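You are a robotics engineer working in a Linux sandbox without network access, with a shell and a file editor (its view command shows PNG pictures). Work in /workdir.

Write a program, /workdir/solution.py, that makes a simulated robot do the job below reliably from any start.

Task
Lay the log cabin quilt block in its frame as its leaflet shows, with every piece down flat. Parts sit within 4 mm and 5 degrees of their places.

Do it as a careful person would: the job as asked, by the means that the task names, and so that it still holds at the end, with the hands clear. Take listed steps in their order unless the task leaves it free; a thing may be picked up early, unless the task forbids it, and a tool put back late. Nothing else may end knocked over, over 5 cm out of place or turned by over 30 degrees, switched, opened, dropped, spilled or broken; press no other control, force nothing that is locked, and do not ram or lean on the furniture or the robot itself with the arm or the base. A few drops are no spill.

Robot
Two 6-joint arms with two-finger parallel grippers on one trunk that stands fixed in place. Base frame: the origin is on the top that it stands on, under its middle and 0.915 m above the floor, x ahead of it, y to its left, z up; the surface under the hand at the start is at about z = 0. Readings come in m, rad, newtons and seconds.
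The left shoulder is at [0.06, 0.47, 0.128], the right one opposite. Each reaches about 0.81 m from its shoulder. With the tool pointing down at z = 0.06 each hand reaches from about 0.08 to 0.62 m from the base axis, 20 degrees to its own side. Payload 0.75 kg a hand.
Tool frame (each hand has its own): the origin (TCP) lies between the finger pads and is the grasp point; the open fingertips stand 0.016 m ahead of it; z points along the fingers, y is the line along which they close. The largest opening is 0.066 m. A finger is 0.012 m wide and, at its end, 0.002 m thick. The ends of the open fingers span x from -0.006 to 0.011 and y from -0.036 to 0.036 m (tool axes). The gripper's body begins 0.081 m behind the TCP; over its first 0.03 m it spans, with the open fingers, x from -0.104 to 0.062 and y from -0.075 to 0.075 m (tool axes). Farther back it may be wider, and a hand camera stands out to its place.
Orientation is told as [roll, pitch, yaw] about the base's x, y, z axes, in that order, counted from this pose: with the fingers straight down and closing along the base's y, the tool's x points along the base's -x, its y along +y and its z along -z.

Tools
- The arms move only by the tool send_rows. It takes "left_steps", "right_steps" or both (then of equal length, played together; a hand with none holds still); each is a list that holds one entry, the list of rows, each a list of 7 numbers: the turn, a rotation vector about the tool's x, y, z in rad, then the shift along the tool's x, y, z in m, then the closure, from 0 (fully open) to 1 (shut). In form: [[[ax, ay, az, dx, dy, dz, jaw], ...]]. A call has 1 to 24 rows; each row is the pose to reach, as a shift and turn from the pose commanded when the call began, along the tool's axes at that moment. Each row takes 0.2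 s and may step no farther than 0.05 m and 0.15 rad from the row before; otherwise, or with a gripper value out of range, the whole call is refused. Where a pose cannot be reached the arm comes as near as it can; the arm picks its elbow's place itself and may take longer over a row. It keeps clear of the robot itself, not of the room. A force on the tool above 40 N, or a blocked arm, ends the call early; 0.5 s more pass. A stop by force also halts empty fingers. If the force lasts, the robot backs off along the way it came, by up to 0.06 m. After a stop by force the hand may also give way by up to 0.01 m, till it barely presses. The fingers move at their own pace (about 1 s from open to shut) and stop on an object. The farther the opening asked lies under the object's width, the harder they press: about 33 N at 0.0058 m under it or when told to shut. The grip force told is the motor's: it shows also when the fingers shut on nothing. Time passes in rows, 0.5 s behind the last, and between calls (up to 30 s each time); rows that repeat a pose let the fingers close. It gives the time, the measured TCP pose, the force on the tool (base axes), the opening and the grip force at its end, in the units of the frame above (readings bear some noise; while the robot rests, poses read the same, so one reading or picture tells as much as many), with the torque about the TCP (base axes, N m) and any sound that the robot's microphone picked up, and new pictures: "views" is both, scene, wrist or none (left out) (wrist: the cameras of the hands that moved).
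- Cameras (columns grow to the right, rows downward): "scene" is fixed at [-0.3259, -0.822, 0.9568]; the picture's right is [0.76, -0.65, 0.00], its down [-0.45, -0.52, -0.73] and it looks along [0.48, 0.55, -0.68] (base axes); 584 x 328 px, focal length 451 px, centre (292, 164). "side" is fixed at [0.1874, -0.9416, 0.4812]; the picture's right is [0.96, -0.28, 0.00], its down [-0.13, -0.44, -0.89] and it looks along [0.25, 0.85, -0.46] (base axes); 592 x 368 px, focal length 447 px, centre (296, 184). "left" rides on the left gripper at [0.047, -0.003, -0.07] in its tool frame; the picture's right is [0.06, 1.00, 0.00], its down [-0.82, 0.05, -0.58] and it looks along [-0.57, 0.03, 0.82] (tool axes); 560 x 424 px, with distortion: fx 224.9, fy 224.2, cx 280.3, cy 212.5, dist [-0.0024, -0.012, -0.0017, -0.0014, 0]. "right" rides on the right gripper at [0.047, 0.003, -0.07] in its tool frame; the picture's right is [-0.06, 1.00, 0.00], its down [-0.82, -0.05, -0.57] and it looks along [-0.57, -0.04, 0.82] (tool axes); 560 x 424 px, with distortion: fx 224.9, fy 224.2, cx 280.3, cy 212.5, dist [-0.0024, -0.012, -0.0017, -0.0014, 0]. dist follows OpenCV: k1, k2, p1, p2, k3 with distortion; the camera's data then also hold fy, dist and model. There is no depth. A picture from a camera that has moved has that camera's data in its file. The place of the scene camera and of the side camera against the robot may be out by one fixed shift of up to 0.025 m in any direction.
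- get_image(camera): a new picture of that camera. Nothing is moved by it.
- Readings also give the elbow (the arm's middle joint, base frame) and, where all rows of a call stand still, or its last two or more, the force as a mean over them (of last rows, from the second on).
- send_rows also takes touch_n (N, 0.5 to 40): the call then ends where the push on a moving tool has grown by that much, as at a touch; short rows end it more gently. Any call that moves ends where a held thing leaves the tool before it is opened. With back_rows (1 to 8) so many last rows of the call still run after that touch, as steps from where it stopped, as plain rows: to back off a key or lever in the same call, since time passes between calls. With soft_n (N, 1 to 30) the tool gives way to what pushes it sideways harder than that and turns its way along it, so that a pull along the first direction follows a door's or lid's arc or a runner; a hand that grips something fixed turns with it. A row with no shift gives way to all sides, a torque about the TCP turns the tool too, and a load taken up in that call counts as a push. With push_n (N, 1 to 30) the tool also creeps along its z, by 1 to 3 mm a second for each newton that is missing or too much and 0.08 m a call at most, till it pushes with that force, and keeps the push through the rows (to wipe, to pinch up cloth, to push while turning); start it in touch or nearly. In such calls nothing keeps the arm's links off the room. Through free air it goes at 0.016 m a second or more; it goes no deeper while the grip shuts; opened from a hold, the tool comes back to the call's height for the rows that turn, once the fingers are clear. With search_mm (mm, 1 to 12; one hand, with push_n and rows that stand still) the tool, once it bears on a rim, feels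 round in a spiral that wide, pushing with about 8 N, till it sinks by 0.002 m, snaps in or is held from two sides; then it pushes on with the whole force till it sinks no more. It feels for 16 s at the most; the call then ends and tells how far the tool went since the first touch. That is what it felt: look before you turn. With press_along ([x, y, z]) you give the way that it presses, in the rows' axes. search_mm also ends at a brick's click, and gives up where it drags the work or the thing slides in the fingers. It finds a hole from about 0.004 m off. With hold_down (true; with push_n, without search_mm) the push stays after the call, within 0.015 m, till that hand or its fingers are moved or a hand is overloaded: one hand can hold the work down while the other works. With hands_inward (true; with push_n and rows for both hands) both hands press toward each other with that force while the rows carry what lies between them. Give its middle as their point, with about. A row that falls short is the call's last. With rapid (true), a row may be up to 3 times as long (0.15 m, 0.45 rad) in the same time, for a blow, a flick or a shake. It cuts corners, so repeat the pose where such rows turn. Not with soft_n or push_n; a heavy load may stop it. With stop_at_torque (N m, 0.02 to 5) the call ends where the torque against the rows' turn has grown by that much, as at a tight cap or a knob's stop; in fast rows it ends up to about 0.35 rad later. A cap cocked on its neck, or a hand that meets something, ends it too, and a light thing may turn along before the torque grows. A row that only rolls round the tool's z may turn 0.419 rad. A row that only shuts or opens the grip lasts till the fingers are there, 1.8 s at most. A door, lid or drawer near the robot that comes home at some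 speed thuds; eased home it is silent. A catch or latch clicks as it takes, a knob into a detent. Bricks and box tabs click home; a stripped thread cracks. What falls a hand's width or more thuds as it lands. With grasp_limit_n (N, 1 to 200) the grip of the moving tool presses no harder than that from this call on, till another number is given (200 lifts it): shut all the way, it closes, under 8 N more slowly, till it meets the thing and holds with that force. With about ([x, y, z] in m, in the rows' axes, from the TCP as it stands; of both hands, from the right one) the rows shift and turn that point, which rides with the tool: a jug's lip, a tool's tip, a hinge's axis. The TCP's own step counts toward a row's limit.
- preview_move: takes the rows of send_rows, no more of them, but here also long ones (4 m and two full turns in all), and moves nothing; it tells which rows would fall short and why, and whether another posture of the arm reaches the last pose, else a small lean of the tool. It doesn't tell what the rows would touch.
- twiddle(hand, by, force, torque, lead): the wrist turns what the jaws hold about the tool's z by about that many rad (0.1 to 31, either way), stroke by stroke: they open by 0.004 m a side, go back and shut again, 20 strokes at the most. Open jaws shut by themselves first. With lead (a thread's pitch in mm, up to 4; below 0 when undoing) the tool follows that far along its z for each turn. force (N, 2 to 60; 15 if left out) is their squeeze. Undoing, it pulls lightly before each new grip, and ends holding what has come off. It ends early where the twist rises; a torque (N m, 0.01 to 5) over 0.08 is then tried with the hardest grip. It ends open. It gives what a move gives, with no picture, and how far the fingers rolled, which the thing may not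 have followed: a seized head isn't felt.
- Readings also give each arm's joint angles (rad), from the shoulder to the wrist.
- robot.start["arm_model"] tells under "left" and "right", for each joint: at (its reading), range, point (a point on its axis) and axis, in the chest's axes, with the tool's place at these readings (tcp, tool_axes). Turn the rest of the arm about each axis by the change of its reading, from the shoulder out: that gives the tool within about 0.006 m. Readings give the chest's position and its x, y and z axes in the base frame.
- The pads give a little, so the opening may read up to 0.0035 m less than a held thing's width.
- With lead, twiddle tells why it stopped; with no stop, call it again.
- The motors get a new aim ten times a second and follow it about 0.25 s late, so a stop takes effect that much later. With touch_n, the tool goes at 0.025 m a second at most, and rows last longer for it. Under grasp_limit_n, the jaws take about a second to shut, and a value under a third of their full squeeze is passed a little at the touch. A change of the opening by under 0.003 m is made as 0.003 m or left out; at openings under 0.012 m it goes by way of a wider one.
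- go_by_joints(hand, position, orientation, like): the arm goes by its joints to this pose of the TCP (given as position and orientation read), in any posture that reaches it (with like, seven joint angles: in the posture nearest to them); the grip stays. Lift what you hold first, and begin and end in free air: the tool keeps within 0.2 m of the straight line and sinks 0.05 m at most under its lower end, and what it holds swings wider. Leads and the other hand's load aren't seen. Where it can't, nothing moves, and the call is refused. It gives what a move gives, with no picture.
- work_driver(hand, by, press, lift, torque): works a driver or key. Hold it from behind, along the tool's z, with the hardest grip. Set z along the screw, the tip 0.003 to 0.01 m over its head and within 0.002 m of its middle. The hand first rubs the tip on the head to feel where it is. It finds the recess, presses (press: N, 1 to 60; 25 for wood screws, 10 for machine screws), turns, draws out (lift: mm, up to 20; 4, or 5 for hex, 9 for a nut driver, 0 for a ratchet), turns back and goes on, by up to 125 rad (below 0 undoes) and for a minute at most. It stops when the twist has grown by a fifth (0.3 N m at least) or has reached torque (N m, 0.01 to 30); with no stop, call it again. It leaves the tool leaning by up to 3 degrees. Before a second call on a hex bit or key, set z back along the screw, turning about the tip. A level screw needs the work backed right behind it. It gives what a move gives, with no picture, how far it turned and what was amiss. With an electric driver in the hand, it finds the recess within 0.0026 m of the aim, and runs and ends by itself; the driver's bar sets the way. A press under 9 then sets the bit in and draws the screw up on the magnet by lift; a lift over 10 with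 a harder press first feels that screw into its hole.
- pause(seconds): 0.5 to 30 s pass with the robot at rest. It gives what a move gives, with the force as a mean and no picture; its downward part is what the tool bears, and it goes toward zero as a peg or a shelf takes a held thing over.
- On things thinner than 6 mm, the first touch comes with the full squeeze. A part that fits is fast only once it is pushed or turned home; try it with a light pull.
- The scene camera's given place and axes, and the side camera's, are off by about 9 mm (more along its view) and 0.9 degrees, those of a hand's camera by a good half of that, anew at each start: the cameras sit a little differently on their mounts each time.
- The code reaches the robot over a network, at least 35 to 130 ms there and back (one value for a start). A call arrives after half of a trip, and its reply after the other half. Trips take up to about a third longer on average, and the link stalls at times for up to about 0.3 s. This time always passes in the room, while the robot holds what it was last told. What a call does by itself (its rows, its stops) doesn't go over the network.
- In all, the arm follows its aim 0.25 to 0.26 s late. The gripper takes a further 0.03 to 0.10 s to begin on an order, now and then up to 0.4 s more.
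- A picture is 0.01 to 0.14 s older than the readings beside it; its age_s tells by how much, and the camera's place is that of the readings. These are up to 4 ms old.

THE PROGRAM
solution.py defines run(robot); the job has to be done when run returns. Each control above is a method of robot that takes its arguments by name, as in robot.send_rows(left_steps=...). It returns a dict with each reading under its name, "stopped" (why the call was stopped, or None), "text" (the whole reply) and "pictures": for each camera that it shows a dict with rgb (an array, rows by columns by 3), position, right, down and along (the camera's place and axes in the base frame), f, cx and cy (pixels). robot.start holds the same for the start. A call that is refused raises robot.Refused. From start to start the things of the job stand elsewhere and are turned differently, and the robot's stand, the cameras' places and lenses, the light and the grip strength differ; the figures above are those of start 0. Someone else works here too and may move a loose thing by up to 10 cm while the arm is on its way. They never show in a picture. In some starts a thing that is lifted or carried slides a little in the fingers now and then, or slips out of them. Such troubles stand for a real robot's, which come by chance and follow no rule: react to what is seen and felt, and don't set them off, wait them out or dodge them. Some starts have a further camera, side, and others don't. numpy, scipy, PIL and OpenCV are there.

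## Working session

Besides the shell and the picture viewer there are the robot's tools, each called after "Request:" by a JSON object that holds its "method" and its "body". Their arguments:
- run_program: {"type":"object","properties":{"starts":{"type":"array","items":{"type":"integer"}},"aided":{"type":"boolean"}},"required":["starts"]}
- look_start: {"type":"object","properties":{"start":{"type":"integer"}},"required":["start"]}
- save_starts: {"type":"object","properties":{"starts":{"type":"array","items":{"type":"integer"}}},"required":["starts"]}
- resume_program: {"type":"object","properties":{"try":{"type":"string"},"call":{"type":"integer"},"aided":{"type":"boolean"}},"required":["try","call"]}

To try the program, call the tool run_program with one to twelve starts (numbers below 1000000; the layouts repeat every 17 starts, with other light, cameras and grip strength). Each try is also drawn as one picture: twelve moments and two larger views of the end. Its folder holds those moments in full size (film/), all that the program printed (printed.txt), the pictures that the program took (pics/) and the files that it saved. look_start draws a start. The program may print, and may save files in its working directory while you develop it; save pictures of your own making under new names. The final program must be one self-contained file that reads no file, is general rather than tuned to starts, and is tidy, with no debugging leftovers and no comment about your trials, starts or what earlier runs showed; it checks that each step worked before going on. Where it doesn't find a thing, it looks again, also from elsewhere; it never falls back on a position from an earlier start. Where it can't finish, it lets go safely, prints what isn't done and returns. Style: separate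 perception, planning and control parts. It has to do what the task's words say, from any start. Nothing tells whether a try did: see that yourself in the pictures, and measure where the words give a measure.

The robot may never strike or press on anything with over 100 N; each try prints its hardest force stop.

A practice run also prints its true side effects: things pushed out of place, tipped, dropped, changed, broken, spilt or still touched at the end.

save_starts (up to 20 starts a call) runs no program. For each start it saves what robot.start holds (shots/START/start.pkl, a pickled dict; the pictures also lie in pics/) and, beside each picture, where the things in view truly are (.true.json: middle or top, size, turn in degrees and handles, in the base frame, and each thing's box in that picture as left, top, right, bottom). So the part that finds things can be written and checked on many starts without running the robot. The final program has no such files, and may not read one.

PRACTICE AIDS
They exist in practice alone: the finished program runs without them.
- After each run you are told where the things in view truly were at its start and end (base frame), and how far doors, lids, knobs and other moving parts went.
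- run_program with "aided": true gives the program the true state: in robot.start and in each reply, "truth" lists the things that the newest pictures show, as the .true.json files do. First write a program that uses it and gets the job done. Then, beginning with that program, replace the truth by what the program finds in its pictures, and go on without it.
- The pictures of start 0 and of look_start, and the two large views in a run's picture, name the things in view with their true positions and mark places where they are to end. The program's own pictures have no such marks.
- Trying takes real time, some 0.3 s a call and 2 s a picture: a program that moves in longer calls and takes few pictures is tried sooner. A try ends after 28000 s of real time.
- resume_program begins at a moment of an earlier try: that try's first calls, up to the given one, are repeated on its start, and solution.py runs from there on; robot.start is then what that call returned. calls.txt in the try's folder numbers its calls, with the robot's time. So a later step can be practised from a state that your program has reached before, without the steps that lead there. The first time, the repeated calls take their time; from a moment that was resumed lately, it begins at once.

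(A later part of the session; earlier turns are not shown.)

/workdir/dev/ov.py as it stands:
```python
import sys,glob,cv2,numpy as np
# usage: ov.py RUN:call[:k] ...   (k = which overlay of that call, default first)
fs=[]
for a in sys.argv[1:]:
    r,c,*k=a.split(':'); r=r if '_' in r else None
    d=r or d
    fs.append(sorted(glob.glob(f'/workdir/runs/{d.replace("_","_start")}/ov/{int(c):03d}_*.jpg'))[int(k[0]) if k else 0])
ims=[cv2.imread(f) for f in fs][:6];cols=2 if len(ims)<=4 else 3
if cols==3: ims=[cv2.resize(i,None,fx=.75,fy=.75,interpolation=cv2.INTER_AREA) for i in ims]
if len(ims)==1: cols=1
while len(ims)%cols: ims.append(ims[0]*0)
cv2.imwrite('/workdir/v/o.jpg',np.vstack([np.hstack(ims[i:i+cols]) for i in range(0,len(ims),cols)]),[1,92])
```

Request:
{"method": "run_program", "body": {"starts": [11,12,13,14,15,16,20,24,17,19]}}

```text
start 11: the program ran to its end; ended at 646 s after 366 calls; force stops 0; side effects: none; picture: runs/016_start11/film.png
truly, at the start (base frame, m): quilt block frame middle [0.226, -0.076, 0.012], turned -93.0 degrees; long blue log middle [0.252, 0.3, 0.013], turned -5.0 degrees; short blue log middle [0.223, 0.122, 0.013], turned -5.0 degrees; long pink log middle [0.251, 0.18, 0.013], turned -5.0 degrees; short pink log middle [0.286, 0.237, 0.013], turned -5.0 degrees; long purple log middle [0.393, -0.462, 0.017], turned 23.0 degrees; short purple log middle [0.235, -0.333, 0.017], turned 23.0 degrees; long yellow log middle [0.356, -0.347, 0.017], turned 23.0 degrees; short yellow log middle [0.269, -0.449, 0.017], turned 23.0 degrees; long green log middle [0.391, -0.398, 0.021], turned 23.0 degrees; short green log middle [0.235, -0.398, 0.021], turned 23.0 degrees; long cream log middle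 [0.355, -0.282, 0.021], turned 23.0 degrees; short cream log middle [0.155, 0.249, 0.021], turned -5.0 degrees; red hearth square middle [0.271, -0.514, 0.025], turned 23.0 degrees; sugar packet middle [0.52, 0.031, 0.01], turned -98.0 degrees; cocoa packet middle [0.511, -0.034, 0.01], turned -98.0 degrees
truly, at the end (base frame, m): quilt block frame middle [0.226, -0.076, 0.012], turned -93.0 degrees; long blue log middle [0.23, 0.012, 0.024], turned -3.0 degrees; short blue log middle [0.137, -0.085, 0.024], turned -93.0 degrees; long pink log middle [0.233, -0.165, 0.024], turned -3.0 degrees; short pink log middle [0.314, -0.08, 0.024], turned 87.0 degrees; long purple log middle [0.228, -0.013, 0.028], turned -3.0 degrees; short purple log middle [0.161, -0.086, 0.028], turned 87.0 degrees; long yellow log middle [0.234, -0.141, 0.028], turned -3.0 degrees; short yellow log middle [0.289, -0.079, 0.028], turned 87.0 degrees; long green log middle [0.229, -0.037, 0.032], turned -3.0 degrees; short green log middle [0.186, -0.087, 0.032], turned 87.0 degrees; long cream log middle [0.236, -0.116, 0.032], turned -3.0 degrees; short cream log middle [0.264, -0.079, 0.032], turned 88.0 degrees; red hearth square middle [0.226, -0.077, 0.036], turned -1.0 degrees; long log tray middle [0.243, 0.208, 0.007], turned -95.0 degrees; short log tray middle [0.32, -0.398, 0.007], turned -67.0 degrees
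truly, parts that move: second island drawer slides from 0 (shut) to 400 (open) mm: 0 at the start, 0 to 0 on the way, 0 at the end
Mishap: the short pink log is not where it was.
Mishap: the short pink log is not where it was.
The quilt block is laid.

start 12: the program ran to its end; ended at 736 s after 404 calls; force stops 0; side effects: none; picture: runs/016_start12/film.png
truly, at the start (base frame, m): quilt block frame middle [0.283, -0.09, 0.012], turned -101.0 degrees; long blue log middle [0.292, 0.309, 0.013], turned -8.0 degrees; short blue log middle [0.255, 0.132, 0.013], turned -8.0 degrees; long pink log middle [0.285, 0.189, 0.013], turned -8.0 degrees; short pink log middle [0.323, 0.244, 0.013], turned -8.0 degrees; long purple log middle [0.349, -0.489, 0.017], turned -1.0 degrees; short purple log middle [0.256, -0.307, 0.017], turned -1.0 degrees; long yellow log middle [0.361, -0.369, 0.017], turned -1.0 degrees; short yellow log middle [0.241, -0.427, 0.017], turned -1.0 degrees; long green log middle [0.373, -0.429, 0.021], turned -1.0 degrees; short green log middle [0.23, -0.367, 0.021], turned -1.0 degrees; long cream log middle [0.387, -0.309, 0.021], turned -1.0 degrees; short cream log middle [0.192, 0.262, 0.021], turned -8.0 degrees; red hearth square middle [0.216, -0.487, 0.025], turned -1.0 degrees; sugar packet middle [0.52, 0.031, 0.01], turned -98.0 degrees; cocoa packet middle [0.511, -0.034, 0.01], turned -98.0 degrees
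truly, at the end (base frame, m): quilt block frame middle [0.283, -0.089, 0.012], turned -101.0 degrees; long blue log middle [0.3, -0.002, 0.024], turned -11.0 degrees; short blue log middle [0.194, -0.083, 0.024], turned -101.0 degrees; long pink log middle [0.278, -0.178, 0.024], turned -11.0 degrees; short pink log middle [0.37, -0.106, 0.024], turned 79.0 degrees; long purple log middle [0.296, -0.026, 0.028], turned -11.0 degrees; short purple log middle [0.218, -0.089, 0.028], turned 79.0 degrees; long yellow log middle [0.282, -0.153, 0.028], turned -11.0 degrees; short yellow log middle [0.345, -0.102, 0.028], turned 79.0 degrees; long green log middle [0.292, -0.051, 0.032], turned -11.0 degrees; short green log middle [0.242, -0.095, 0.032], turned 78.0 degrees; long cream log middle [0.288, -0.13, 0.032], turned -11.0 degrees; short cream log middle [0.321, -0.097, 0.032], turned 78.0 degrees; red hearth square middle [0.284, -0.09, 0.036], turned -11.0 degrees; long log tray middle [0.279, 0.217, 0.007], turned -98.0 degrees; short log tray middle [0.307, -0.401, 0.007], turned -91.0 degrees
Mishap: the short blue log is not in the fingers.
Mishap: the short cream log is not where it was.
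Mishap: the right arm stopped: stopped in row 9 (right hand): the held thing left the tool; the commanded pose is now the measured one.
The quilt block is laid.

start 13: the program ran to its end; ended at 699 s after 396 calls; force stops 0; side effects: none; picture: runs/016_start13/film.png
truly, at the start (base frame, m): quilt block frame middle [0.294, -0.08, 0.012], turned -92.0 degrees; long blue log middle [0.26, 0.294, 0.013], turned 7.0 degrees; short blue log middle [0.269, 0.114, 0.013], turned 7.0 degrees; long pink log middle [0.284, 0.176, 0.013], turned 7.0 degrees; short pink log middle [0.307, 0.239, 0.013], turned 7.0 degrees; long purple log middle [0.345, -0.452, 0.017], turned 1.0 degrees; short purple log middle [0.244, -0.274, 0.017], turned 1.0 degrees; long yellow log middle [0.352, -0.332, 0.017], turned 1.0 degrees; short yellow log middle [0.234, -0.395, 0.017], turned 1.0 degrees; long green log middle [0.366, -0.391, 0.021], turned 1.0 degrees; short green log middle [0.221, -0.335, 0.021], turned 1.0 degrees; long cream log middle [0.375, -0.271, 0.021], turned 1.0 degrees; short cream log middle [0.176, 0.224, 0.021], turned 7.0 degrees; red hearth square middle [0.212, -0.455, 0.025], turned 1.0 degrees; short log tray middle [0.3, -0.366, 0.007], turned -89.0 degrees; sugar packet middle [0.52, 0.031, 0.01], turned -98.0 degrees
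truly, at the end (base frame, m): quilt block frame middle [0.294, -0.08, 0.012], turned -92.0 degrees; long blue log middle [0.297, 0.008, 0.024], turned -2.0 degrees; short blue log middle [0.205, -0.09, 0.024], turned 88.0 degrees; long pink log middle [0.303, -0.169, 0.024], turned -2.0 degrees; short pink log middle [0.382, -0.082, 0.024], turned 88.0 degrees; long purple log middle [0.297, -0.017, 0.028], turned -2.0 degrees; short purple log middle [0.229, -0.092, 0.028], turned 88.0 degrees; long yellow log middle [0.304, -0.145, 0.028], turned -2.0 degrees; short yellow log middle [0.357, -0.082, 0.028], turned 88.0 degrees; long green log middle [0.296, -0.042, 0.032], turned -2.0 degrees; short green log middle [0.254, -0.092, 0.032], turned 88.0 degrees; long cream log middle [0.305, -0.12, 0.032], turned -2.0 degrees; short cream log middle [0.332, -0.083, 0.032], turned 87.0 degrees; red hearth square middle [0.293, -0.08, 0.036], turned -3.0 degrees; short log tray middle [0.3, -0.366, 0.007], turned -89.0 degrees; long log tray middle [0.271, 0.202, 0.007], turned -83.0 degrees
truly, parts that move: second island drawer slides from 0 (shut) to 400 (open) mm: 0 at the start, 0 to 0 on the way, 0 at the end
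Mishap: the long blue log does not sit well.
Mishap: the left arm stopped: stopped in row 9 (left hand): the held thing left the tool; the commanded pose is now the measured one.
The quilt block is laid.

start 14: the program ran to its end; ended at 410 s after 235 calls; force stops 5, the hardest at 56 N; side effects: none; picture: runs/016_start14/film.png
truly, at the start (base frame, m): quilt block frame middle [0.247, -0.1, 0.012], turned 169.0 degrees; long blue log middle [0.255, 0.301, 0.013], turned -11.0 degrees; short blue log middle [0.21, 0.127, 0.013], turned -11.0 degrees; long pink log middle [0.243, 0.182, 0.013], turned -11.0 degrees; short pink log middle [0.283, 0.235, 0.013], turned -11.0 degrees; long purple log middle [0.382, -0.486, 0.017], turned 7.0 degrees; short purple log middle [0.265, -0.319, 0.017], turned 7.0 degrees; long yellow log middle [0.377, -0.365, 0.017], turned 7.0 degrees; short yellow log middle [0.266, -0.439, 0.017], turned 7.0 degrees; long green log middle [0.397, -0.423, 0.021], turned 7.0 degrees; short green log middle [0.247, -0.381, 0.021], turned 7.0 degrees; long cream log middle [0.395, -0.303, 0.021], turned 7.0 degrees; short cream log middle [0.154, 0.26, 0.021], turned -11.0 degrees; red hearth square middle [0.25, -0.502, 0.025], turned 7.0 degrees; sugar packet middle [0.52, 0.031, 0.01], turned -98.0 degrees; cocoa packet middle [0.511, -0.034, 0.01], turned -98.0 degrees
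truly, at the end (base frame, m): quilt block frame middle [0.247, -0.099, 0.012], turned 169.0 degrees; long blue log middle [0.264, -0.012, 0.024], turned -11.0 degrees; short blue log middle [0.158, -0.093, 0.024], turned -101.0 degrees; long pink log middle [0.241, -0.188, 0.024], turned -11.0 degrees; short pink log middle [0.333, -0.117, 0.024], turned 79.0 degrees; long purple log middle [0.258, -0.036, 0.028], turned -11.0 degrees; short purple log middle [0.182, -0.098, 0.028], turned 79.0 degrees; long yellow log middle [0.246, -0.164, 0.028], turned -11.0 degrees; short yellow log middle [0.267, -0.439, 0.017], turned 7.0 degrees; long green log middle [0.398, -0.423, 0.021], turned 7.0 degrees; short green log middle [0.248, -0.381, 0.021], turned 7.0 degrees; long cream log middle [0.395, -0.303, 0.021], turned 7.0 degrees; short cream log middle [0.154, 0.26, 0.021], turned -11.0 degrees; red hearth square middle [0.304, -0.482, 0.025], turned 7.0 degrees; long log tray middle [0.238, 0.21, 0.007], turned -101.0 degrees; short log tray middle [0.329, -0.405, 0.007], turned -83.0 degrees
truly, parts that move: second island drawer slides from 0 (shut) to 400 (open) mm: 0 at the start, 0 to 0 on the way, 0 at the end
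Mishap: the right arm stopped: stopped in row 5 (right hand): the force on the tool passed its limit at 51 N (the readings are from after the stop); the commanded pose is now the measured one.
Mishap: the right arm stopped: stopped in row 6 (right hand): the force on the tool passed its limit at 55 N (the readings are from after the stop); the commanded pose is now the measured one.
Mishap: the right arm stopped: stopped in row 6 (right hand): the force on the tool passed its limit at 46 N (the readings are from after the stop); the commanded pose is now the measured one.
Mishap: the right arm stopped: stopped in row 6 (right hand): the force on the tool passed its limit at 56 N (the readings are from after the stop); the commanded pose is now the measured one.
Mishap: the right arm stopped: stopped in row 6 (right hand): the force on the tool passed its limit at 55 N (the readings are from after the stop); the commanded pose is now the measured one.
Not done, as the right arm stopped: stopped in row 6 (right hand): the force on the tool passed its limit at 55 N (the readings are from after the stop); the commanded pose is now the measured one.  Not laid: short yellow log, long green log, short green log, long cream log, short cream log, red hearth square.

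start 15: the program ran to its end; ended at 832 s after 457 calls; force stops 0; side effects: none; picture: runs/016_start15/film.png
truly, at the start (base frame, m): quilt block frame middle [0.244, -0.08, 0.012], turned -86.0 degrees; long blue log middle [0.241, 0.316, 0.013], turned 2.0 degrees; short blue log middle [0.235, 0.135, 0.013], turned 2.0 degrees; long pink log middle [0.255, 0.196, 0.013], turned 2.0 degrees; short pink log middle [0.283, 0.257, 0.013], turned 2.0 degrees; long purple log middle [0.394, -0.442, 0.017], turned 1.0 degrees; short purple log middle [0.296, -0.262, 0.017], turned 1.0 degrees; long yellow log middle [0.402, -0.321, 0.017], turned 1.0 degrees; short yellow log middle [0.284, -0.383, 0.017], turned 1.0 degrees; long green log middle [0.416, -0.381, 0.021], turned 1.0 degrees; short green log middle [0.271, -0.323, 0.021], turned 1.0 degrees; long cream log middle [0.427, -0.261, 0.021], turned 1.0 degrees; short cream log middle [0.151, 0.252, 0.021], turned 2.0 degrees; red hearth square middle [0.261, -0.443, 0.025], turned 1.0 degrees; sugar packet middle [0.52, 0.031, 0.01], turned -98.0 degrees; mint tea packet middle [0.529, 0.1, 0.01], turned -98.0 degrees
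truly, at the end (base frame, m): quilt block frame middle [0.244, -0.072, 0.012], turned -87.0 degrees; long blue log middle [0.236, 0.016, 0.027], turned 3.0 degrees; short blue log middle [0.156, -0.09, 0.024], turned -87.0 degrees; long pink log middle [0.26, -0.159, 0.024], turned 3.0 degrees; short pink log middle [0.332, -0.066, 0.024], turned 93.0 degrees; long purple log middle [0.241, -0.008, 0.028], turned 3.0 degrees; short purple log middle [0.181, -0.089, 0.028], turned 93.0 degrees; long yellow log middle [0.259, -0.135, 0.028], turned 3.0 degrees; short yellow log middle [0.307, -0.069, 0.028], turned 93.0 degrees; long green log middle [0.241, -0.033, 0.032], turned 3.0 degrees; short green log middle [0.205, -0.086, 0.032], turned 93.0 degrees; long cream log middle [0.257, -0.11, 0.032], turned 3.0 degrees; short cream log middle [0.283, -0.068, 0.032], turned 93.0 degrees; red hearth square middle [0.244, -0.071, 0.036], turned 3.0 degrees; long log tray middle [0.244, 0.223, 0.007], turned -88.0 degrees; short log tray middle [0.35, -0.355, 0.007], turned -89.0 degrees
truly, parts that move: first island drawer slides from 0 (shut) to 400 (open) mm: 0 at the start, 0 to 0 on the way, 0 at the end; second island drawer slides from 0 (shut) to 400 (open) mm: 0 at the start, 0 to 0 on the way, 0 at the end
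Mishap: the long blue log does not sit well.
Mishap: the short blue log does not go down.
Mishap: the short blue log does not go down.
Mishap: the left arm stopped: stopped in row 8 (left hand): the held thing left the tool; the commanded pose is now the measured one.
Mishap: the short blue log is not where it was.
Mishap: the frame is not where it was.
Not done, as the last look does not show every piece in its seat.  Not laid: long blue log.

start 16: the program ran to its end; ended at 674 s after 374 calls; force stops 0; side effects: none; picture: runs/016_start16/film.png
truly, at the start (base frame, m): quilt block frame middle [0.217, -0.081, 0.012], turned -99.0 degrees; long blue log middle [0.232, 0.321, 0.013], turned 14.0 degrees; short blue log middle [0.264, 0.143, 0.013], turned 14.0 degrees; long pink log middle [0.271, 0.207, 0.013], turned 14.0 degrees; short pink log middle [0.286, 0.272, 0.013], turned 14.0 degrees; long purple log middle [0.385, -0.48, 0.017], turned 8.0 degrees; short purple log middle [0.264, -0.316, 0.017], turned 8.0 degrees; long yellow log middle [0.378, -0.36, 0.017], turned 8.0 degrees; short yellow log middle [0.269, -0.436, 0.017], turned 8.0 degrees; long green log middle [0.399, -0.417, 0.021], turned 8.0 degrees; short green log middle [0.248, -0.379, 0.021], turned 8.0 degrees; long cream log middle [0.394, -0.297, 0.021], turned 8.0 degrees; short cream log middle [0.157, 0.241, 0.021], turned 14.0 degrees; red hearth square middle [0.254, -0.499, 0.025], turned 8.0 degrees; jar candle middle [0.58, -0.377, 0.073], turned -90.0 degrees; short log tray middle [0.33, -0.4, 0.007], turned -82.0 degrees
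truly, at the end (base frame, m): quilt block frame middle [0.217, -0.081, 0.012], turned -99.0 degrees; long blue log middle [0.231, 0.006, 0.024], turned -9.0 degrees; short blue log middle [0.128, -0.078, 0.024], turned -99.0 degrees; long pink log middle [0.215, -0.17, 0.024], turned -9.0 degrees; short pink log middle [0.304, -0.096, 0.024], turned 81.0 degrees; long purple log middle [0.227, -0.018, 0.028], turned -9.0 degrees; short purple log middle [0.152, -0.082, 0.028], turned 81.0 degrees; long yellow log middle [0.22, -0.146, 0.028], turned -9.0 degrees; short yellow log middle [0.28, -0.091, 0.028], turned 81.0 degrees; long green log middle [0.224, -0.043, 0.032], turned -9.0 degrees; short green log middle [0.176, -0.086, 0.032], turned 81.0 degrees; long cream log middle [0.222, -0.122, 0.032], turned -9.0 degrees; short cream log middle [0.255, -0.089, 0.032], turned 81.0 degrees; red hearth square middle [0.216, -0.083, 0.036], turned -9.0 degrees; long log tray middle [0.255, 0.231, 0.007], turned -76.0 degrees; short log tray middle [0.33, -0.4, 0.007], turned -82.0 degrees
The quilt block is laid.

start 20: the program ran to its end; ended at 740 s after 417 calls; force stops 0; side effects: none; picture: runs/016_start20/film.png
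truly, at the start (base frame, m): quilt block frame middle [0.291, -0.122, 0.012], turned -89.0 degrees; long blue log middle [0.243, 0.31, 0.013], turned 10.0 degrees; short blue log middle [0.262, 0.131, 0.013], turned 10.0 degrees; long pink log middle [0.274, 0.194, 0.013], turned 10.0 degrees; short pink log middle [0.293, 0.258, 0.013], turned 10.0 degrees; long purple log middle [0.371, -0.507, 0.017], turned -6.0 degrees; short purple log middle [0.295, -0.318, 0.017], turned -6.0 degrees; long yellow log middle [0.394, -0.389, 0.017], turned -6.0 degrees; short yellow log middle [0.269, -0.436, 0.017], turned -6.0 degrees; long green log middle [0.401, -0.45, 0.021], turned -6.0 degrees; short green log middle [0.264, -0.375, 0.021], turned -6.0 degrees; long cream log middle [0.425, -0.332, 0.021], turned -6.0 degrees; short cream log middle [0.163, 0.235, 0.021], turned 10.0 degrees; red hearth square middle [0.239, -0.493, 0.025], turned -6.0 degrees; jar candle middle [0.58, -0.377, 0.073], turned -90.0 degrees; short log tray middle [0.338, -0.416, 0.007], turned -96.0 degrees
truly, at the end (base frame, m): quilt block frame middle [0.291, -0.122, 0.012], turned -89.0 degrees; long blue log middle [0.289, -0.033, 0.024], turned 1.0 degrees; short blue log middle [0.203, -0.136, 0.024], turned 91.0 degrees; long pink log middle [0.306, -0.21, 0.024], turned 1.0 degrees; short pink log middle [0.379, -0.12, 0.024], turned 91.0 degrees; long purple log middle [0.291, -0.058, 0.028], turned 1.0 degrees; short purple log middle [0.228, -0.134, 0.028], turned 91.0 degrees; long yellow log middle [0.305, -0.185, 0.028], turned 1.0 degrees; short yellow log middle [0.355, -0.12, 0.028], turned 91.0 degrees; long green log middle [0.291, -0.082, 0.032], turned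 1.0 degrees; short green log middle [0.253, -0.134, 0.032], turned 91.0 degrees; long cream log middle [0.305, -0.161, 0.032], turned 1.0 degrees; short cream log middle [0.33, -0.123, 0.032], turned 91.0 degrees; red hearth square middle [0.291, -0.122, 0.036], turned 0.0 degrees; long log tray middle [0.259, 0.218, 0.007], turned -80.0 degrees; short log tray middle [0.338, -0.416, 0.007], turned -96.0 degrees
Mishap: the long green log is not where it was.
Mishap: the long green log does not sit well.
Mishap: the short green log is not where it was.
The quilt block is laid.

start 24: the program ran to its end; ended at 337 s after 161 calls; force stops 0; side effects: none; picture: runs/016_start24/film.png
truly, at the start (base frame, m): quilt block frame middle [0.246, -0.075, 0.012], turned -92.0 degrees; long blue log middle [0.279, 0.321, 0.013], turned -5.0 degrees; short blue log middle [0.252, 0.142, 0.013], turned -5.0 degrees; long pink log middle [0.279, 0.2, 0.013], turned -5.0 degrees; short pink log middle [0.314, 0.258, 0.013], turned -5.0 degrees; long purple log middle [0.357, -0.482, 0.017], turned -12.0 degrees; short purple log middle [0.3, -0.286, 0.017], turned -12.0 degrees; long yellow log middle [0.391, -0.366, 0.017], turned -12.0 degrees; short yellow log middle [0.263, -0.401, 0.017], turned -12.0 degrees; long green log middle [0.392, -0.428, 0.021], turned -12.0 degrees; short green log middle [0.263, -0.34, 0.021], turned -12.0 degrees; long cream log middle [0.428, -0.313, 0.021], turned -12.0 degrees; short cream log middle [0.182, 0.268, 0.021], turned -5.0 degrees; red hearth square middle [0.227, -0.455, 0.025], turned -12.0 degrees; sugar packet middle [0.52, 0.031, 0.01], turned -98.0 degrees; cocoa packet middle [0.511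, -0.034, 0.01], turned -98.0 degrees
truly, at the end (base frame, m): quilt block frame middle [0.246, -0.075, 0.012], turned -92.0 degrees; long blue log middle [0.249, 0.013, 0.024], turned -2.0 degrees; short blue log middle [0.157, -0.083, 0.024], turned -92.0 degrees; long pink log middle [0.256, -0.163, 0.024], turned -2.0 degrees; short pink log middle [0.304, -0.092, 0.032], turned 64.0 degrees; long purple log middle [0.357, -0.482, 0.017], turned -12.0 degrees; short purple log middle [0.3, -0.286, 0.017], turned -12.0 degrees; long yellow log middle [0.391, -0.366, 0.017], turned -12.0 degrees; short yellow log middle [0.263, -0.401, 0.017], turned -12.0 degrees; long green log middle [0.392, -0.428, 0.021], turned -12.0 degrees; short green log middle [0.263, -0.34, 0.021], turned -12.0 degrees; long cream log middle [0.428, -0.313, 0.021], turned -12.0 degrees; short cream log middle [0.182, 0.268, 0.021], turned -5.0 degrees; red hearth square middle [0.227, -0.455, 0.025], turned -12.0 degrees; long log tray middle [0.271, 0.228, 0.007], turned -95.0 degrees; short log tray middle [0.333, -0.388, 0.007], turned -102.0 degrees
truly, parts that move: first island drawer slides from 0 (shut) to 400 (open) mm: 0 at the start, 0 to 0 on the way, 0 at the end; second island drawer slides from 0 (shut) to 400 (open) mm: 0 at the start, 0 to 0 on the way, 0 at the end
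Mishap: the short blue log does not go down.
Mishap: the right arm stopped: stopped in row 16 (right hand): the held thing left the tool; the commanded pose is now the measured one.
Not done, as the short pink log is not to be found.  Not laid: short pink log, long purple log, short purple log, long yellow log, short yellow log, long green log, short green log, long cream log, short cream log, red hearth square.

start 17: the program ran to its end; ended at 735 s after 417 calls; force stops 0; side effects: none; picture: runs/016_start17/film.png
truly, at the start (base frame, m): quilt block frame middle [0.255, -0.1, 0.012], turned -1.0 degrees; long blue log middle [0.259, 0.295, 0.013], turned 1.0 degrees; short blue log middle [0.251, 0.114, 0.013], turned 1.0 degrees; long pink log middle [0.272, 0.175, 0.013], turned 1.0 degrees; short pink log middle [0.3, 0.235, 0.013], turned 1.0 degrees; long purple log middle [0.372, -0.479, 0.017], turned 7.0 degrees; short purple log middle [0.255, -0.312, 0.017], turned 7.0 degrees; long yellow log middle [0.367, -0.359, 0.017], turned 7.0 degrees; short yellow log middle [0.256, -0.433, 0.017], turned 7.0 degrees; long green log middle [0.387, -0.417, 0.021], turned 7.0 degrees; short green log middle [0.237, -0.375, 0.021], turned 7.0 degrees; long cream log middle [0.385, -0.297, 0.021], turned 7.0 degrees; short cream log middle [0.168, 0.233, 0.021], turned 1.0 degrees; red hearth square middle [0.24, -0.495, 0.025], turned 7.0 degrees; sugar packet middle [0.52, 0.031, 0.01], turned -98.0 degrees; cocoa packet middle [0.511, -0.034, 0.01], turned -98.0 degrees
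truly, at the end (base frame, m): quilt block frame middle [0.255, -0.1, 0.012], turned -1.0 degrees; long blue log middle [0.257, -0.012, 0.024], turned -1.0 degrees; short blue log middle [0.167, -0.111, 0.024], turned 89.0 degrees; long pink log middle [0.266, -0.188, 0.024], turned -1.0 degrees; short pink log middle [0.343, -0.101, 0.024], turned 89.0 degrees; long purple log middle [0.256, -0.036, 0.028], turned -1.0 degrees; short purple log middle [0.191, -0.111, 0.028], turned 89.0 degrees; long yellow log middle [0.266, -0.164, 0.028], turned -1.0 degrees; short yellow log middle [0.319, -0.102, 0.028], turned 89.0 degrees; long green log middle [0.256, -0.061, 0.032], turned -1.0 degrees; short green log middle [0.216, -0.112, 0.032], turned 89.0 degrees; long cream log middle [0.266, -0.139, 0.032], turned -1.0 degrees; short cream log middle [0.294, -0.101, 0.032], turned 89.0 degrees; red hearth square middle [0.256, -0.101, 0.036], turned -3.0 degrees; long log tray middle [0.261, 0.202, 0.007], turned -89.0 degrees; short log tray middle [0.319, -0.398, 0.007], turned -83.0 degrees
Mishap: the frame is not where it was.
Mishap: the long pink log is not where it was.
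Mishap: the long yellow log does not go down.
Mishap: the long cream log does not sit well.
The quilt block is laid.

start 19: the program ran to its end; ended at 656 s after 360 calls; force stops 0; side effects: none; picture: runs/016_start19/film.png
truly, at the start (base frame, m): quilt block frame middle [0.213, -0.119, 0.012], turned -88.0 degrees; long blue log middle [0.255, 0.303, 0.013], turned -10.0 degrees; short blue log middle [0.21, 0.129, 0.013], turned -10.0 degrees; long pink log middle [0.243, 0.184, 0.013], turned -10.0 degrees; short pink log middle [0.283, 0.237, 0.013], turned -10.0 degrees; long purple log middle [0.366, -0.49, 0.017], turned 12.0 degrees; short purple log middle [0.236, -0.333, 0.017], turned 12.0 degrees; long yellow log middle [0.352, -0.37, 0.017], turned 12.0 degrees; short yellow log middle [0.247, -0.453, 0.017], turned 12.0 degrees; long green log middle [0.376, -0.426, 0.021], turned 12.0 degrees; short green log middle [0.223, -0.396, 0.021], turned 12.0 degrees; long cream log middle [0.364, -0.306, 0.021], turned 12.0 degrees; short cream log middle [0.153, 0.261, 0.021], turned -10.0 degrees; red hearth square middle [0.235, -0.516, 0.025], turned 12.0 degrees; sugar packet middle [0.52, 0.031, 0.01], turned -98.0 degrees; cocoa packet middle [0.511, -0.034, 0.01], turned -98.0 degrees
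truly, at the end (base frame, m): quilt block frame middle [0.213, -0.118, 0.012], turned -88.0 degrees; long blue log middle [0.209, -0.03, 0.024], turned 2.0 degrees; short blue log middle [0.125, -0.135, 0.024], turned 92.0 degrees; long pink log middle [0.23, -0.206, 0.024], turned 2.0 degrees; short pink log middle [0.301, -0.115, 0.024], turned 92.0 degrees; long purple log middle [0.21, -0.055, 0.028], turned 2.0 degrees; short purple log middle [0.15, -0.134, 0.028], turned 92.0 degrees; long yellow log middle [0.229, -0.182, 0.028], turned 2.0 degrees; short yellow log middle [0.277, -0.116, 0.028], turned 92.0 degrees; long green log middle [0.212, -0.08, 0.032], turned 2.0 degrees; short green log middle [0.174, -0.131, 0.032], turned 92.0 degrees; long cream log middle [0.229, -0.157, 0.032], turned 2.0 degrees; short cream log middle [0.252, -0.117, 0.032], turned 92.0 degrees; red hearth square middle [0.214, -0.118, 0.036], turned 2.0 degrees; long log tray middle [0.238, 0.212, 0.007], turned -100.0 degrees; short log tray middle [0.306, -0.413, 0.007], turned -78.0 degrees
truly, parts that move: second island drawer slides from 0 (shut) to 400 (open) mm: 0 at the start, 0 to 0 on the way, 0 at the end
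The quilt block is laid.
```

```bash
cd /workdir; sed -n '/PICK right short yellow/,$p' runs/016_start14/log.txt | head -16 | cut -c1-260; grep -n "red hearth" runs/016_start14/log.txt | cut -c1-200 | head; ls runs/016_start14/ov | tail -12
```

```text
[199   359] PICK right short yellow log
[200   364]   move r [ 238.6 -452.7   90.5] 5 miss [-1.6  0.3 -0.6 -0.1  0.1 -0.1] calls 1 op 40.3
[201   364]   follow short yellow log True L362 e0.98 c0.97 ends[1.0, 1.0] rel [-4.4 -6.5 -3.2 -0.   0.  -1.9] chi 1.8 at [ 266.7 -442.8   16.1] 6.9
[202   366]   move r [ 266.7 -442.8   53.6] 7 miss [-0.6  0.2  1.2 -0.1  0.  -0.3] calls 1 op 40.3
[203   366]   follow short yellow log True L522 e1.00 c0.98 ends[1.0, 1.0] rel [-0.3 -0.   0.2  0.   0.  -0. ] chi 0.5 at [ 266.9 -442.8   15.9] 7.0
[204   368] REPLY stopped in row 5 (right hand): the force on the tool passed its limit at 51 N (the readings are from after the stop); the commanded pose is now the measured one ['t: 367.6', "right joints allow a turn about the tool's z of: [2.967, -2.967]", 
[204   368] PRINT Mishap: the right arm stopped: stopped in row 5 (right hand): the force on the tool passed its limit at 51 N (the readings are from after the stop); the commanded pose is now the measured one.
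[206   371] PICK right short yellow log
[207   372]   move r [ 242.3 -445.8   93.4] 7 miss [-0.1  0.3 -0.2 -0.   0.  -0. ] calls 1 op 40.3
[208   372]   print short yellow log [0.88] [ 0.2 -0.  -0.8  0.1 -0.4  0.3]
[209   374]   move r [ 266.8 -442.8   52.6] 7 miss [-1.5 -0.4  0.1  0.  -0.2  0.1] calls 1 op 40.3
[210   374]   print short yellow log [0.96] [-0.2 -0.1  1.   0.1  0.5 -0.3]
[211   376] REPLY stopped in row 6 (right hand): the force on the tool passed its limit at 55 N (the readings are from after the stop); the commanded pose is now the measured one ['t: 376.5', "right joints allow a turn about the tool's z of: [2.967, -2.967]", 
[211   376] PRINT Mishap: the right arm stopped: stopped in row 6 (right hand): the force on the tool passed its limit at 55 N (the readings are from after the stop); the commanded pose is now the measured one.
[213   380] PICK right short yellow log
[214   381]   move r [ 242.3 -445.9   93.6] 7 miss [ 0.6 -0.4 -0.  -0.2  0.2  0. ] calls 1 op 40.3
16:[ 11    17]   find_piece red hearth square True (array([ 244.3, -512.1,   23.9]), np.float64(-84.3), np.float64(0.0), np.False_)
315:[232   403] PRINT Not done, as the right arm stopped: stopped in row 6 (right hand): the force on the tool passed its limit at 55 N (the readings are from after the stop); the commanded pose is no
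199_114.jpg
199_115.jpg
201_116.jpg
203_117.jpg
208_118.jpg
210_119.jpg
215_120.jpg
217_121.jpg
222_122.jpg
224_123.jpg
229_124.jpg
231_125.jpg
```

```bash
cd /workdir && sed -n '/INSERT left long blue/,/PICK left long pink/p' runs/016_start15/log.txt | grep -v "  held" | cut -c1-165 | sed 's/np.float64//g; s/  */ /g' | head -120
```

```text
[ 26 55] INSERT left long blue log
[ 27 59] move l [181.1 10.4 84.6] 4 miss [-0.5 0.3 -0.8 0.2 0.1 -0. ] calls 1 op 23.3
[ 28 59] follow frame True L737 e0.97 c0.90 ends[1.0, 0.97] rel [-1.3 1.9 -1.8 -0.2 0. 0.1] chi 2.0 at [250.6 -72.1 0. ] 4.0
[ 29 62] move l [241.4 11.6 53.7] 4 miss [ 0.5 -0.9 0.2 -0.3 -0.1 -0.1] calls 1 op 23.3
[ 30 62] follow frame True L232 e0.95 c0.98 ends[0.8] rel [-0.3 0.2 -0.6 -0.1 -0.1 0.1] chi 1.3 at [250.8 -72.5 0. ] 4.0
[ 31 66] move l [246.7 11.6 41.2] 4 miss [-0.6 -0.6 -0.7 -0. 0.1 -0. ] calls 1 sag 0.7
[ 32 66] follow frame True L221 e0.93 c0.93 ends[0.54] rel [-0.3 -0.4 -0.1 -0. 0. 0.1] chi 0.6 at [251. -72.2 0. ] 4.0
[ 32 66] MISFIT along 1.3 outward [-4.9 -5.1] up [2.6 3.1]
[ 33 68] move l [244.6 12.8 41.2] 4 miss [-0.1 -0.6 0.1 0.1 -0.1 0. ] calls 1 sag 0.6
[ 33 68] LET_GO
[ 36 72] move l [243.7 17.2 42.3] 4 miss [-0.4 -1.9 -0.2 -0.3 -0. -0.4] calls 1 sag 0.7
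[ 37 72] follow frame True L236 e0.92 c0.92 ends[0.53] rel [-0.3 0.1 -0. -0. 0. 0.1] chi 0.4 at [251.3 -72.3 0. ] 3.9
[ 37 72] MISFIT along -0.1 outward [-0.4 -0.3] up [-0.7 -1.1]
[ 37 72] LET_GO
[ 38 74] CHECK left long blue log
[ 39 76] move l [170.5 10.3 97. ] 4 miss [-2.3 0.6 0.1 0.1 -0.1 0. ] calls 1 op 36.3
[ 40 76] follow frame True L1061 e0.98 c0.98 ends[0.95, 1.0] rel [ 0.7 0.4 -0.3 -0. -0.1 -0.2] chi 0.7 at [251. -72.5 0. ] 4.1
[ 40 76] print long blue log [0.98] [ 4.6 0.1 -5. 0. -0.7 -0.1]
[ 40 76] MISFIT along 4.7 outward [-0.3 0.2] up [-3.8 -6.2]
[ 40 76] PRINT Mishap: the long blue log does not sit well.
[ 40 76] MISFIT along 4.7 outward [-0.3 0.2] up [-3.8 -6.2]
[ 40 76] PICK right long blue log
[ 41 80] move l [200. 220. 300.] 0 miss [ 0.2 -0.7 1.4 -0.1 0. 0.2] calls 1 op 36.3
[ 42 85] move r [174.6 10.6 92. ] 4 miss [ 0. -0.3 1.7 -0.1 0. -0.1] calls 1 op 40.3
[ 43 85] follow frame True L1345 e0.94 c0.90 ends[0.82, 1.0] rel [ 9.1 0.5 -1. -0.1 0.2 -2.9] chi 2.9 at [247.7 -73.1 0. ] 4.0
[ 43 85] print long blue log [0.56, 0.97] [-3.9 -0.5 -0.9 -0.3 -0.5 0. ]
[ 44 88] move r [257.9 16.1 51.3] 4 miss [ 1.4 -0.1 1.4 0.2 0.1 -0.2] calls 1 op 40.3
[ 45 88] follow frame True L436 e0.97 c0.93 ends[0.8, 0.78] rel [0.3 1.7 0.7 0.1 0. 0. ] chi 1.6 at [244. -73.9 0. ] 3.5
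[ 45 88] print long blue log [0.06, 0.99] [-6.1 -0.5 2.4 -0.2 0.2 -0.5]
[ 50 98] move r [239. 14.2 37.4] 3 miss [-0. 1.5 1.7 0.3 -0.1 0.1] calls 5 op 40.3
[ 52 102] move r [239.1 14.8 88.9] 3 miss [-0.4 -0.3 1.1 0.3 -0.1 0.1] calls 1 op 23.3
[ 52 102] INSERT right long blue log
[ 53 104] move r [176.4 6.2 88.9] 4 miss [-1. 0.6 -0.7 -0.1 -0. -0.3] calls 1 op 23.3
[ 54 104] follow frame True L757 e0.97 c0.95 ends[1.0, 1.0] rel [-0.2 -0.6 -0.6 0. 0.1 -0. ] chi 1.8 at [243.4 -73.6 0. ] 3.4
[ 55 107] move r [235. 10.6 58.3] 3 miss [-0.7 0.1 -0.1 -0.1 -0.2 0.1] calls 1 op 23.3
[ 56 107] follow frame True L224 e0.95 c0.95 ends[0.64, 0.74] rel [ 0. 0.4 0.1 0. 0. -0. ] chi 0.9 at [242.9 -73.8 0. ] 3.3
[ 57 111] move r [239.6 10.7 44.3] 3 miss [ 0.2 0.3 -2.3 -0.1 0. -0.1] calls 1 sag 2.3
[ 58 111] follow frame True L403 e0.91 c0.93 ends[0.66, 0.43] rel [-0.3 -0.4 -0.1 -0. 0. 0.1] chi 0.6 at [243. -73.4 0. ] 3.2
[ 58 111] MISFIT along 2.2 outward [-4.2 -4. ] up [-0.4 -0.3]
[ 59 113] move r [237.5 11.9 43.3] 3 miss [-0.6 -0. 1.5 -0.2 -0.1 -0. ] calls 1 sag 0.8
[ 60 115] move r [237.2 16.4 43.3] 3 miss [-0.9 -1.2 -0.5 -0.4 -0. -0. ] calls 1 sag 1.3
[ 61 115] follow frame True L222 e0.96 c0.93 ends[0.76, 0.65] rel [ 0.5 0.1 0. -0. 0. -0. ] chi 0.5 at [242.6 -73.5 0. ] 3.2
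[ 61 115] MISFIT along -0.6 outward [0.1 0.2] up [-0.8 1.8]
[ 61 115] LET_GO
[ 62 116] CHECK right long blue log
[ 63 119] move r [162.5 10.5 97. ] 3 miss [-1.3 0.4 -0.6 0.1 0. 0.2] calls 1 op 36.3
[ 64 119] follow frame True L1191 e0.92 c0.89 ends[0.81, 1.0] rel [-0.1 -0.3 0. 0. 0. 0. ] chi 0.3 at [242.6 -73.4 0. ] 3.2
[ 64 119] print long blue log [0.96] [ 2.3 -0.2 -1.8 0.1 1.3 -0. ]
[ 64 119] MISFIT along 1.7 outward [-0.1 -0.1] up [-4. 0.4]
[ 64 119] PICK left short blue log
[ 65 124] move r [ 240. -370. 300.] 0 miss [-0.1 -0. -0. -0.1 -0.2 0.1] calls 1 op 36.3
[ 66 128] move l [173.7 142.3 88. ] 3 miss [ 0.4 0.4 -0.3 -0.1 0.1 0.2] calls 1 op 40.5
[ 67 128] follow short blue log True L502 e0.98 c0.99 ends[0.62, 0.98] rel [ 0.8 2.1 -1.1 -0. -0. 2.1] chi 1.0 at [235.2 142.2 11.3] 1.3
[ 68 130] move l [235.2 142.2 44.8] 1 miss [ 0.6 -0.3 1.3 0.1 -0.1 -0. ] calls 1 op 40.5
[ 69 130] follow short blue log True L553 e0.99 c0.99 ends[0.75] rel [ 0.1 -0. -0.1 -0. -0. 0.1] chi 0.4 at [235.1 142.2 11.3] 1.1
[ 74 139] move l [235.1 142.2 25.8] 1 miss [ 0.4 0. 0.6 0.1 -0. -0. ] calls 5 op 40.5
[ 76 143] move l [235.6 142. 84.7] 1 miss [ 0.4 0.4 -0.4 0.1 -0. 0.2] calls 1 op 23.3
[ 76 143] INSERT left short blue log
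[ 77 148] move l [156.2 -33.7 84.7] -87 miss [ 0.5 0.3 -1.1 0.3 0. 0. ] calls 1 op 23.3
[ 78 148] follow frame True L668 e0.95 c0.93 ends[1.0] rel [-0.4 0.3 -0.4 0.2 0. -0.1] chi 0.9 at [242.7 -73.3 0. ] 3.3
[ 79 151] move l [159.4 -94.4 58.4] -87 miss [-0.5 0.2 -0.3 0.1 0.1 0.1] calls 1 op 23.3
[ 80 151] follow frame True L205 e0.93 c0.90 ends[0.95] rel [-0.4 1.1 -0.7 0. -0. -0. ] chi 1.7 at [242.4 -73.6 0. ] 3.3
[ 81 155] move l [158.8 -89.4 41.2] -87 miss [ 0.6 -0.9 -1.1 -0. 0. -0. ] calls 1 sag 1.1
[ 82 155] follow frame True L361 e0.97 c0.87 ends[0.95, 0.9] rel [-0.2 0.1 -0.1 0. -0. -0.1] chi 0.5 at [242.5 -73.6 0. ] 3.4
[ 82 155] MISFIT along 1.0 outward [-4.8 -3.9] up [0.1 3.3]
[ 83 157] move l [158. -91.8 41.2] -86 miss [-0.1 1. -1.4 0.5 0. -0.1] calls 1 sag 2.5
[ 83 157] LET_GO
[ 86 162] move l [153.6 -91.4 41.2] -86 miss [ 2.2 1. 0.5 0.2 -0.3 -0.2] calls 1 sag 2.0
[ 87 162] follow frame True L223 e0.94 c0.82 ends[1.0] rel [-0.1 -0. -0.1 0. -0. -0. ] chi 0.3 at [242.6 -73.5 0. ] 3.5
[ 87 162] MISFIT along 1.1 outward [-0.6 -1.2] up [3.9 3.1]
[ 88 164] move l [153. -91.6 41.2] -87 miss [-0.3 -0.7 3.3 -0.2 -0. 0.2] calls 1 sag 0.0
[ 89 164] follow frame True L205 e0.92 c0.84 ends[1.0] rel [-0.2 -0.4 -0. 0. -0. 0. ] chi 0.4 at [242.8 -73.2 0. ] 3.4
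[ 89 164] MISFIT along -1.1 outward [2.9 2.2] up [6.7 6. ]
[ 89 164] PRINT Mishap: the short blue log does not go down.
[ 89 164] INSERT left short blue log
[ 90 166] move l [155.9 -34.4 85.6] -87 miss [ 0.3 -0.3 -1.7 0.1 0.1 0.3] calls 1 op 23.3
[ 91 166] follow frame True L657 e0.94 c0.94 ends[1.0] rel [ 0.1 -0.2 0.1 -0.1 -0.1 0. ] chi 0.8 at [242.6 -73.1 0. ] 3.4
[ 93 171] move l [159.3 -94.1 58.1] -87 miss [ 1.5 1.1 0.8 0.1 -0. 0. ] calls 2 op 23.3
[ 94 171] follow frame True L354 e0.98 c0.92 ends[1.0, 1.0] rel [-0.2 -0.1 -0. 0. -0. -0. ] chi 0.5 at [242.6 -73. 0. ] 3.5
[ 95 175] move l [158.9 -88.5 41.2] -87 miss [-0.7 -0.2 -2.8 0.1 0.2 -0.2] calls 1 sag 2.8
[ 96 175] follow frame True L354 e0.98 c0.84 ends[1.0, 1.0] rel [ 0.7 -0.7 0. 0. -0. 0.2] chi 1.0 at [242. -72.5 0. ] 3.3
[ 96 175] MISFIT along 1.2 outward [-4.2 -3.7] up [ 0.6 -0. ]
[ 97 177] move l [157.4 -89.9 41.2] -87 miss [-1.1 0.3 2. 0.4 0.1 -0. ] calls 1 sag 0.8
[ 97 177] LET_GO
[100 182] move l [153. -90.3 44.7] -87 miss [ 0.7 -0.8 5.5 -0.3 -0.1 -0.1] calls 1 sag 0.0
[101 182] follow frame True L210 e0.97 c0.86 ends[0.95] rel [-0.4 -0.7 -0. 0. -0. 0.2] chi 0.7 at [242.4 -72.1 0. ] 3.1
[101 182] MISFIT along -1.7 outward [1.8 0.4] up [6.1 5.8]
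[101 182] PRINT Mishap: the short blue log does not go down.
[101 182] INSERT left short blue log
[102 184] REPLY stopped in row 8 (left hand): the held thing left the tool; the commanded pose is now the measured one ['t: 184.5', "left joints allow a turn about
[102 184] PRINT Mishap: the left arm stopped: stopped in row 8 (left hand): the held thing left the tool; the commanded pose is now the measured one.
[104 190] move l [107. -41.2 180. ] 0 miss [-0.1 0.3 1.1 -0. 0.1 -0.1] calls 1 op 65.6
[105 190] find_piece short blue log False False
[105 190] SEARCH short blue log
[106 196] move l [160. 220. 220.] 0 miss [ 1.1 -0.2 0.1 -0.2 -0.1 0.3] calls 1 op 65.6
[107 196] find_piece short blue log False False
[108 202] move l [290. 220. 220.] 0 miss [-1. 1.1 0.1 0.1 0.2 0. ] calls 1 op 65.6
[109 202] find_piece short blue log False False
[110 208] move l [320. 400. 220.] 0 miss [-0.4 0.1 0.7 -0. 0.1 0.1] calls 1 op 65.6
[111 208] find_piece short blue log False False
[112 211] move l [190. 420. 220.] 0 miss [ 0.2 1.2 -0.9 0.2 0.1 0.1] calls 1 op 65.6
[113 211] find_piece short blue log False False
[114 216] move l [170. 50. 220.] 0 miss [-0.4 0.8 -0.5 0.1 0.1 0.1] calls 1 op 65.6
[115 216] find_piece short blue log True (array([162.9, -73.7, 29.1]), (-89.8), (0.0), np.True_)
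[115 216] MISFIT along 15.0 outward [-13.4 -4.3] up [5.6 5.6]
[115 216] PICK right short blue log
[116 223] move l [200. 220. 300.] 0 miss [-0.3 0.1 0.8 -0.1 -0.2 -0. ] calls 1 op 65.6
[117 228] move r [ 163.1 -135.9 102.6] 90 miss [-0.7 -0.5 -0.8 -0. -0. 0.3] calls 1 op 40.3
[118 228] follow frame True L1515 e0.88 c0.95 ends[0.84, 1.0] rel [-0.8 -0.8 -1. -0.1 0.4 -0.1] chi 2.9 at [247. -71.3 0. ] 3.3
[118 228] follow short blue log True L457 e0.68 c0.97 ends[0.66] rel [-4.9 -6.3 -1.1 0. -0. -1.7] chi 1.3 at [167.4 -78.3 30.2] -88.1
[119 230] move r [167.4 -78.3 63.7] 92 miss [-0.9 0.5 -0.9 -0.1 0. 0. ] calls 1 op 40.3
[120 230] follow frame True L812 e0.57 c0.75 ends[1.0, 0.88] rel [ 0.2 0. 0.1 0.1 -0.1 0.1] chi 0.9 at [247. -71.2 0. ] 3.3
[120 230] follow short blue log False L506 e0.76 c0.98 ends[] rel [-0. 0.2 -0.4 -0. 0. -0.2] chi 0.5 at [167.3 -78.4 30.6] -87.9
[120 230] find_piece short blue log False False
[120 230] PRINT Mishap: the short blue log is not where it was.
[120 230] SEARCH short blue log
[121 238] move r [ 160. -220. 220.] 0 miss [ 0. 1. -0. 0.1 0. 0.1] calls 1 op 66.0
[122 238] find_piece long cream log True (array([ 429.1, -257.8, 20.8]), (0.0), (0.0), np.False_)
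[122 238] find_piece short blue log True (array([166.2, -79.8, 39.6]), (-87.8), (9.1), np.True_)
[122 238] MISFIT along 9.4 outward [-9. -5.7] up [29.9 2.5]
```

```bash
cd /workdir && sed -n '/INSERT right long blue/,/SEARCH short blue/p' runs/016_start15/log.txt | grep "  held" | cut -c1-100; ls runs/016_start15/ov | sed -n '28,62p' | tr '\n' ' '; python3 dev/ov.py 016_15:58:1 :61:1 :64:1 :78:1 :82:1 :87:1
```

```text
[ 54   104]   held [0.98]  [ 0.7 -0.3  4.7 -0.   0.1 -0. ] 
[ 56   107]   held [0.99]  [ 0.7 -0.3  4.7  0.   0.1 -0. ] 
[ 58   111]   held [0.99]  [ 0.7 -0.3  4.7  0.   0.  -0.1] 
[ 61   115]   held [0.99]  [ 0.7 -0.3  4.7  0.   0.8 -0. ] 
[ 78   148]   held [0.98]  [-0.6  0.1  8.6  0.1  0.2  0.1] 
[ 80   151]   held [0.98]  [-0.6  0.1  8.6  0.1  0.2  0.1] 
[ 82   155]   held [0.99]  [-0.6  0.1  8.7 -0.1 -0.9 -0.1] 
[ 87   162]   held [0.99]  [-0.   0.1  8.8 -0.4 -1.3  0.1] 
[ 89   164]   held [0.98]  [-0.   0.1  8.8 -0.4 -0.9  0.1] 
[ 91   166]   held [0.98]  [-0.   0.1  8.9 -0.4 -0.9  0.1] 
[ 94   171]   held [0.99]  [-0.   0.1  8.8 -0.4 -0.9  0.1] 
[ 96   175]   held [0.98]  [ 0.   0.1  8.8 -0.4 -0.8 -0. ] 
[101   182]   held [0.99]  [ 0.1  0.1  2.8 -0.7 -0.7  0.3] 
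043_028.jpg 045_029.jpg 045_030.jpg 054_031.jpg 054_032.jpg 056_033.jpg 056_034.jpg 058_035.jpg 058_036.jpg 061_037.jpg 061_038.jpg 064_039.jpg 064_040.jpg 067_041.jpg 069_042.jpg 078_043.jpg 078_044.jpg 080_045.jpg 080_046.jpg 082_047.jpg 082_048.jpg 087_049.jpg 087_050.jpg 089_051.jpg 089_052.jpg 091_053.jpg 091_054.jpg 094_055.jpg 094_056.jpg 096_057.jpg 096_058.jpg 101_059.jpg 101_060.jpg 105_061.jpg 107_062.jpg 
```

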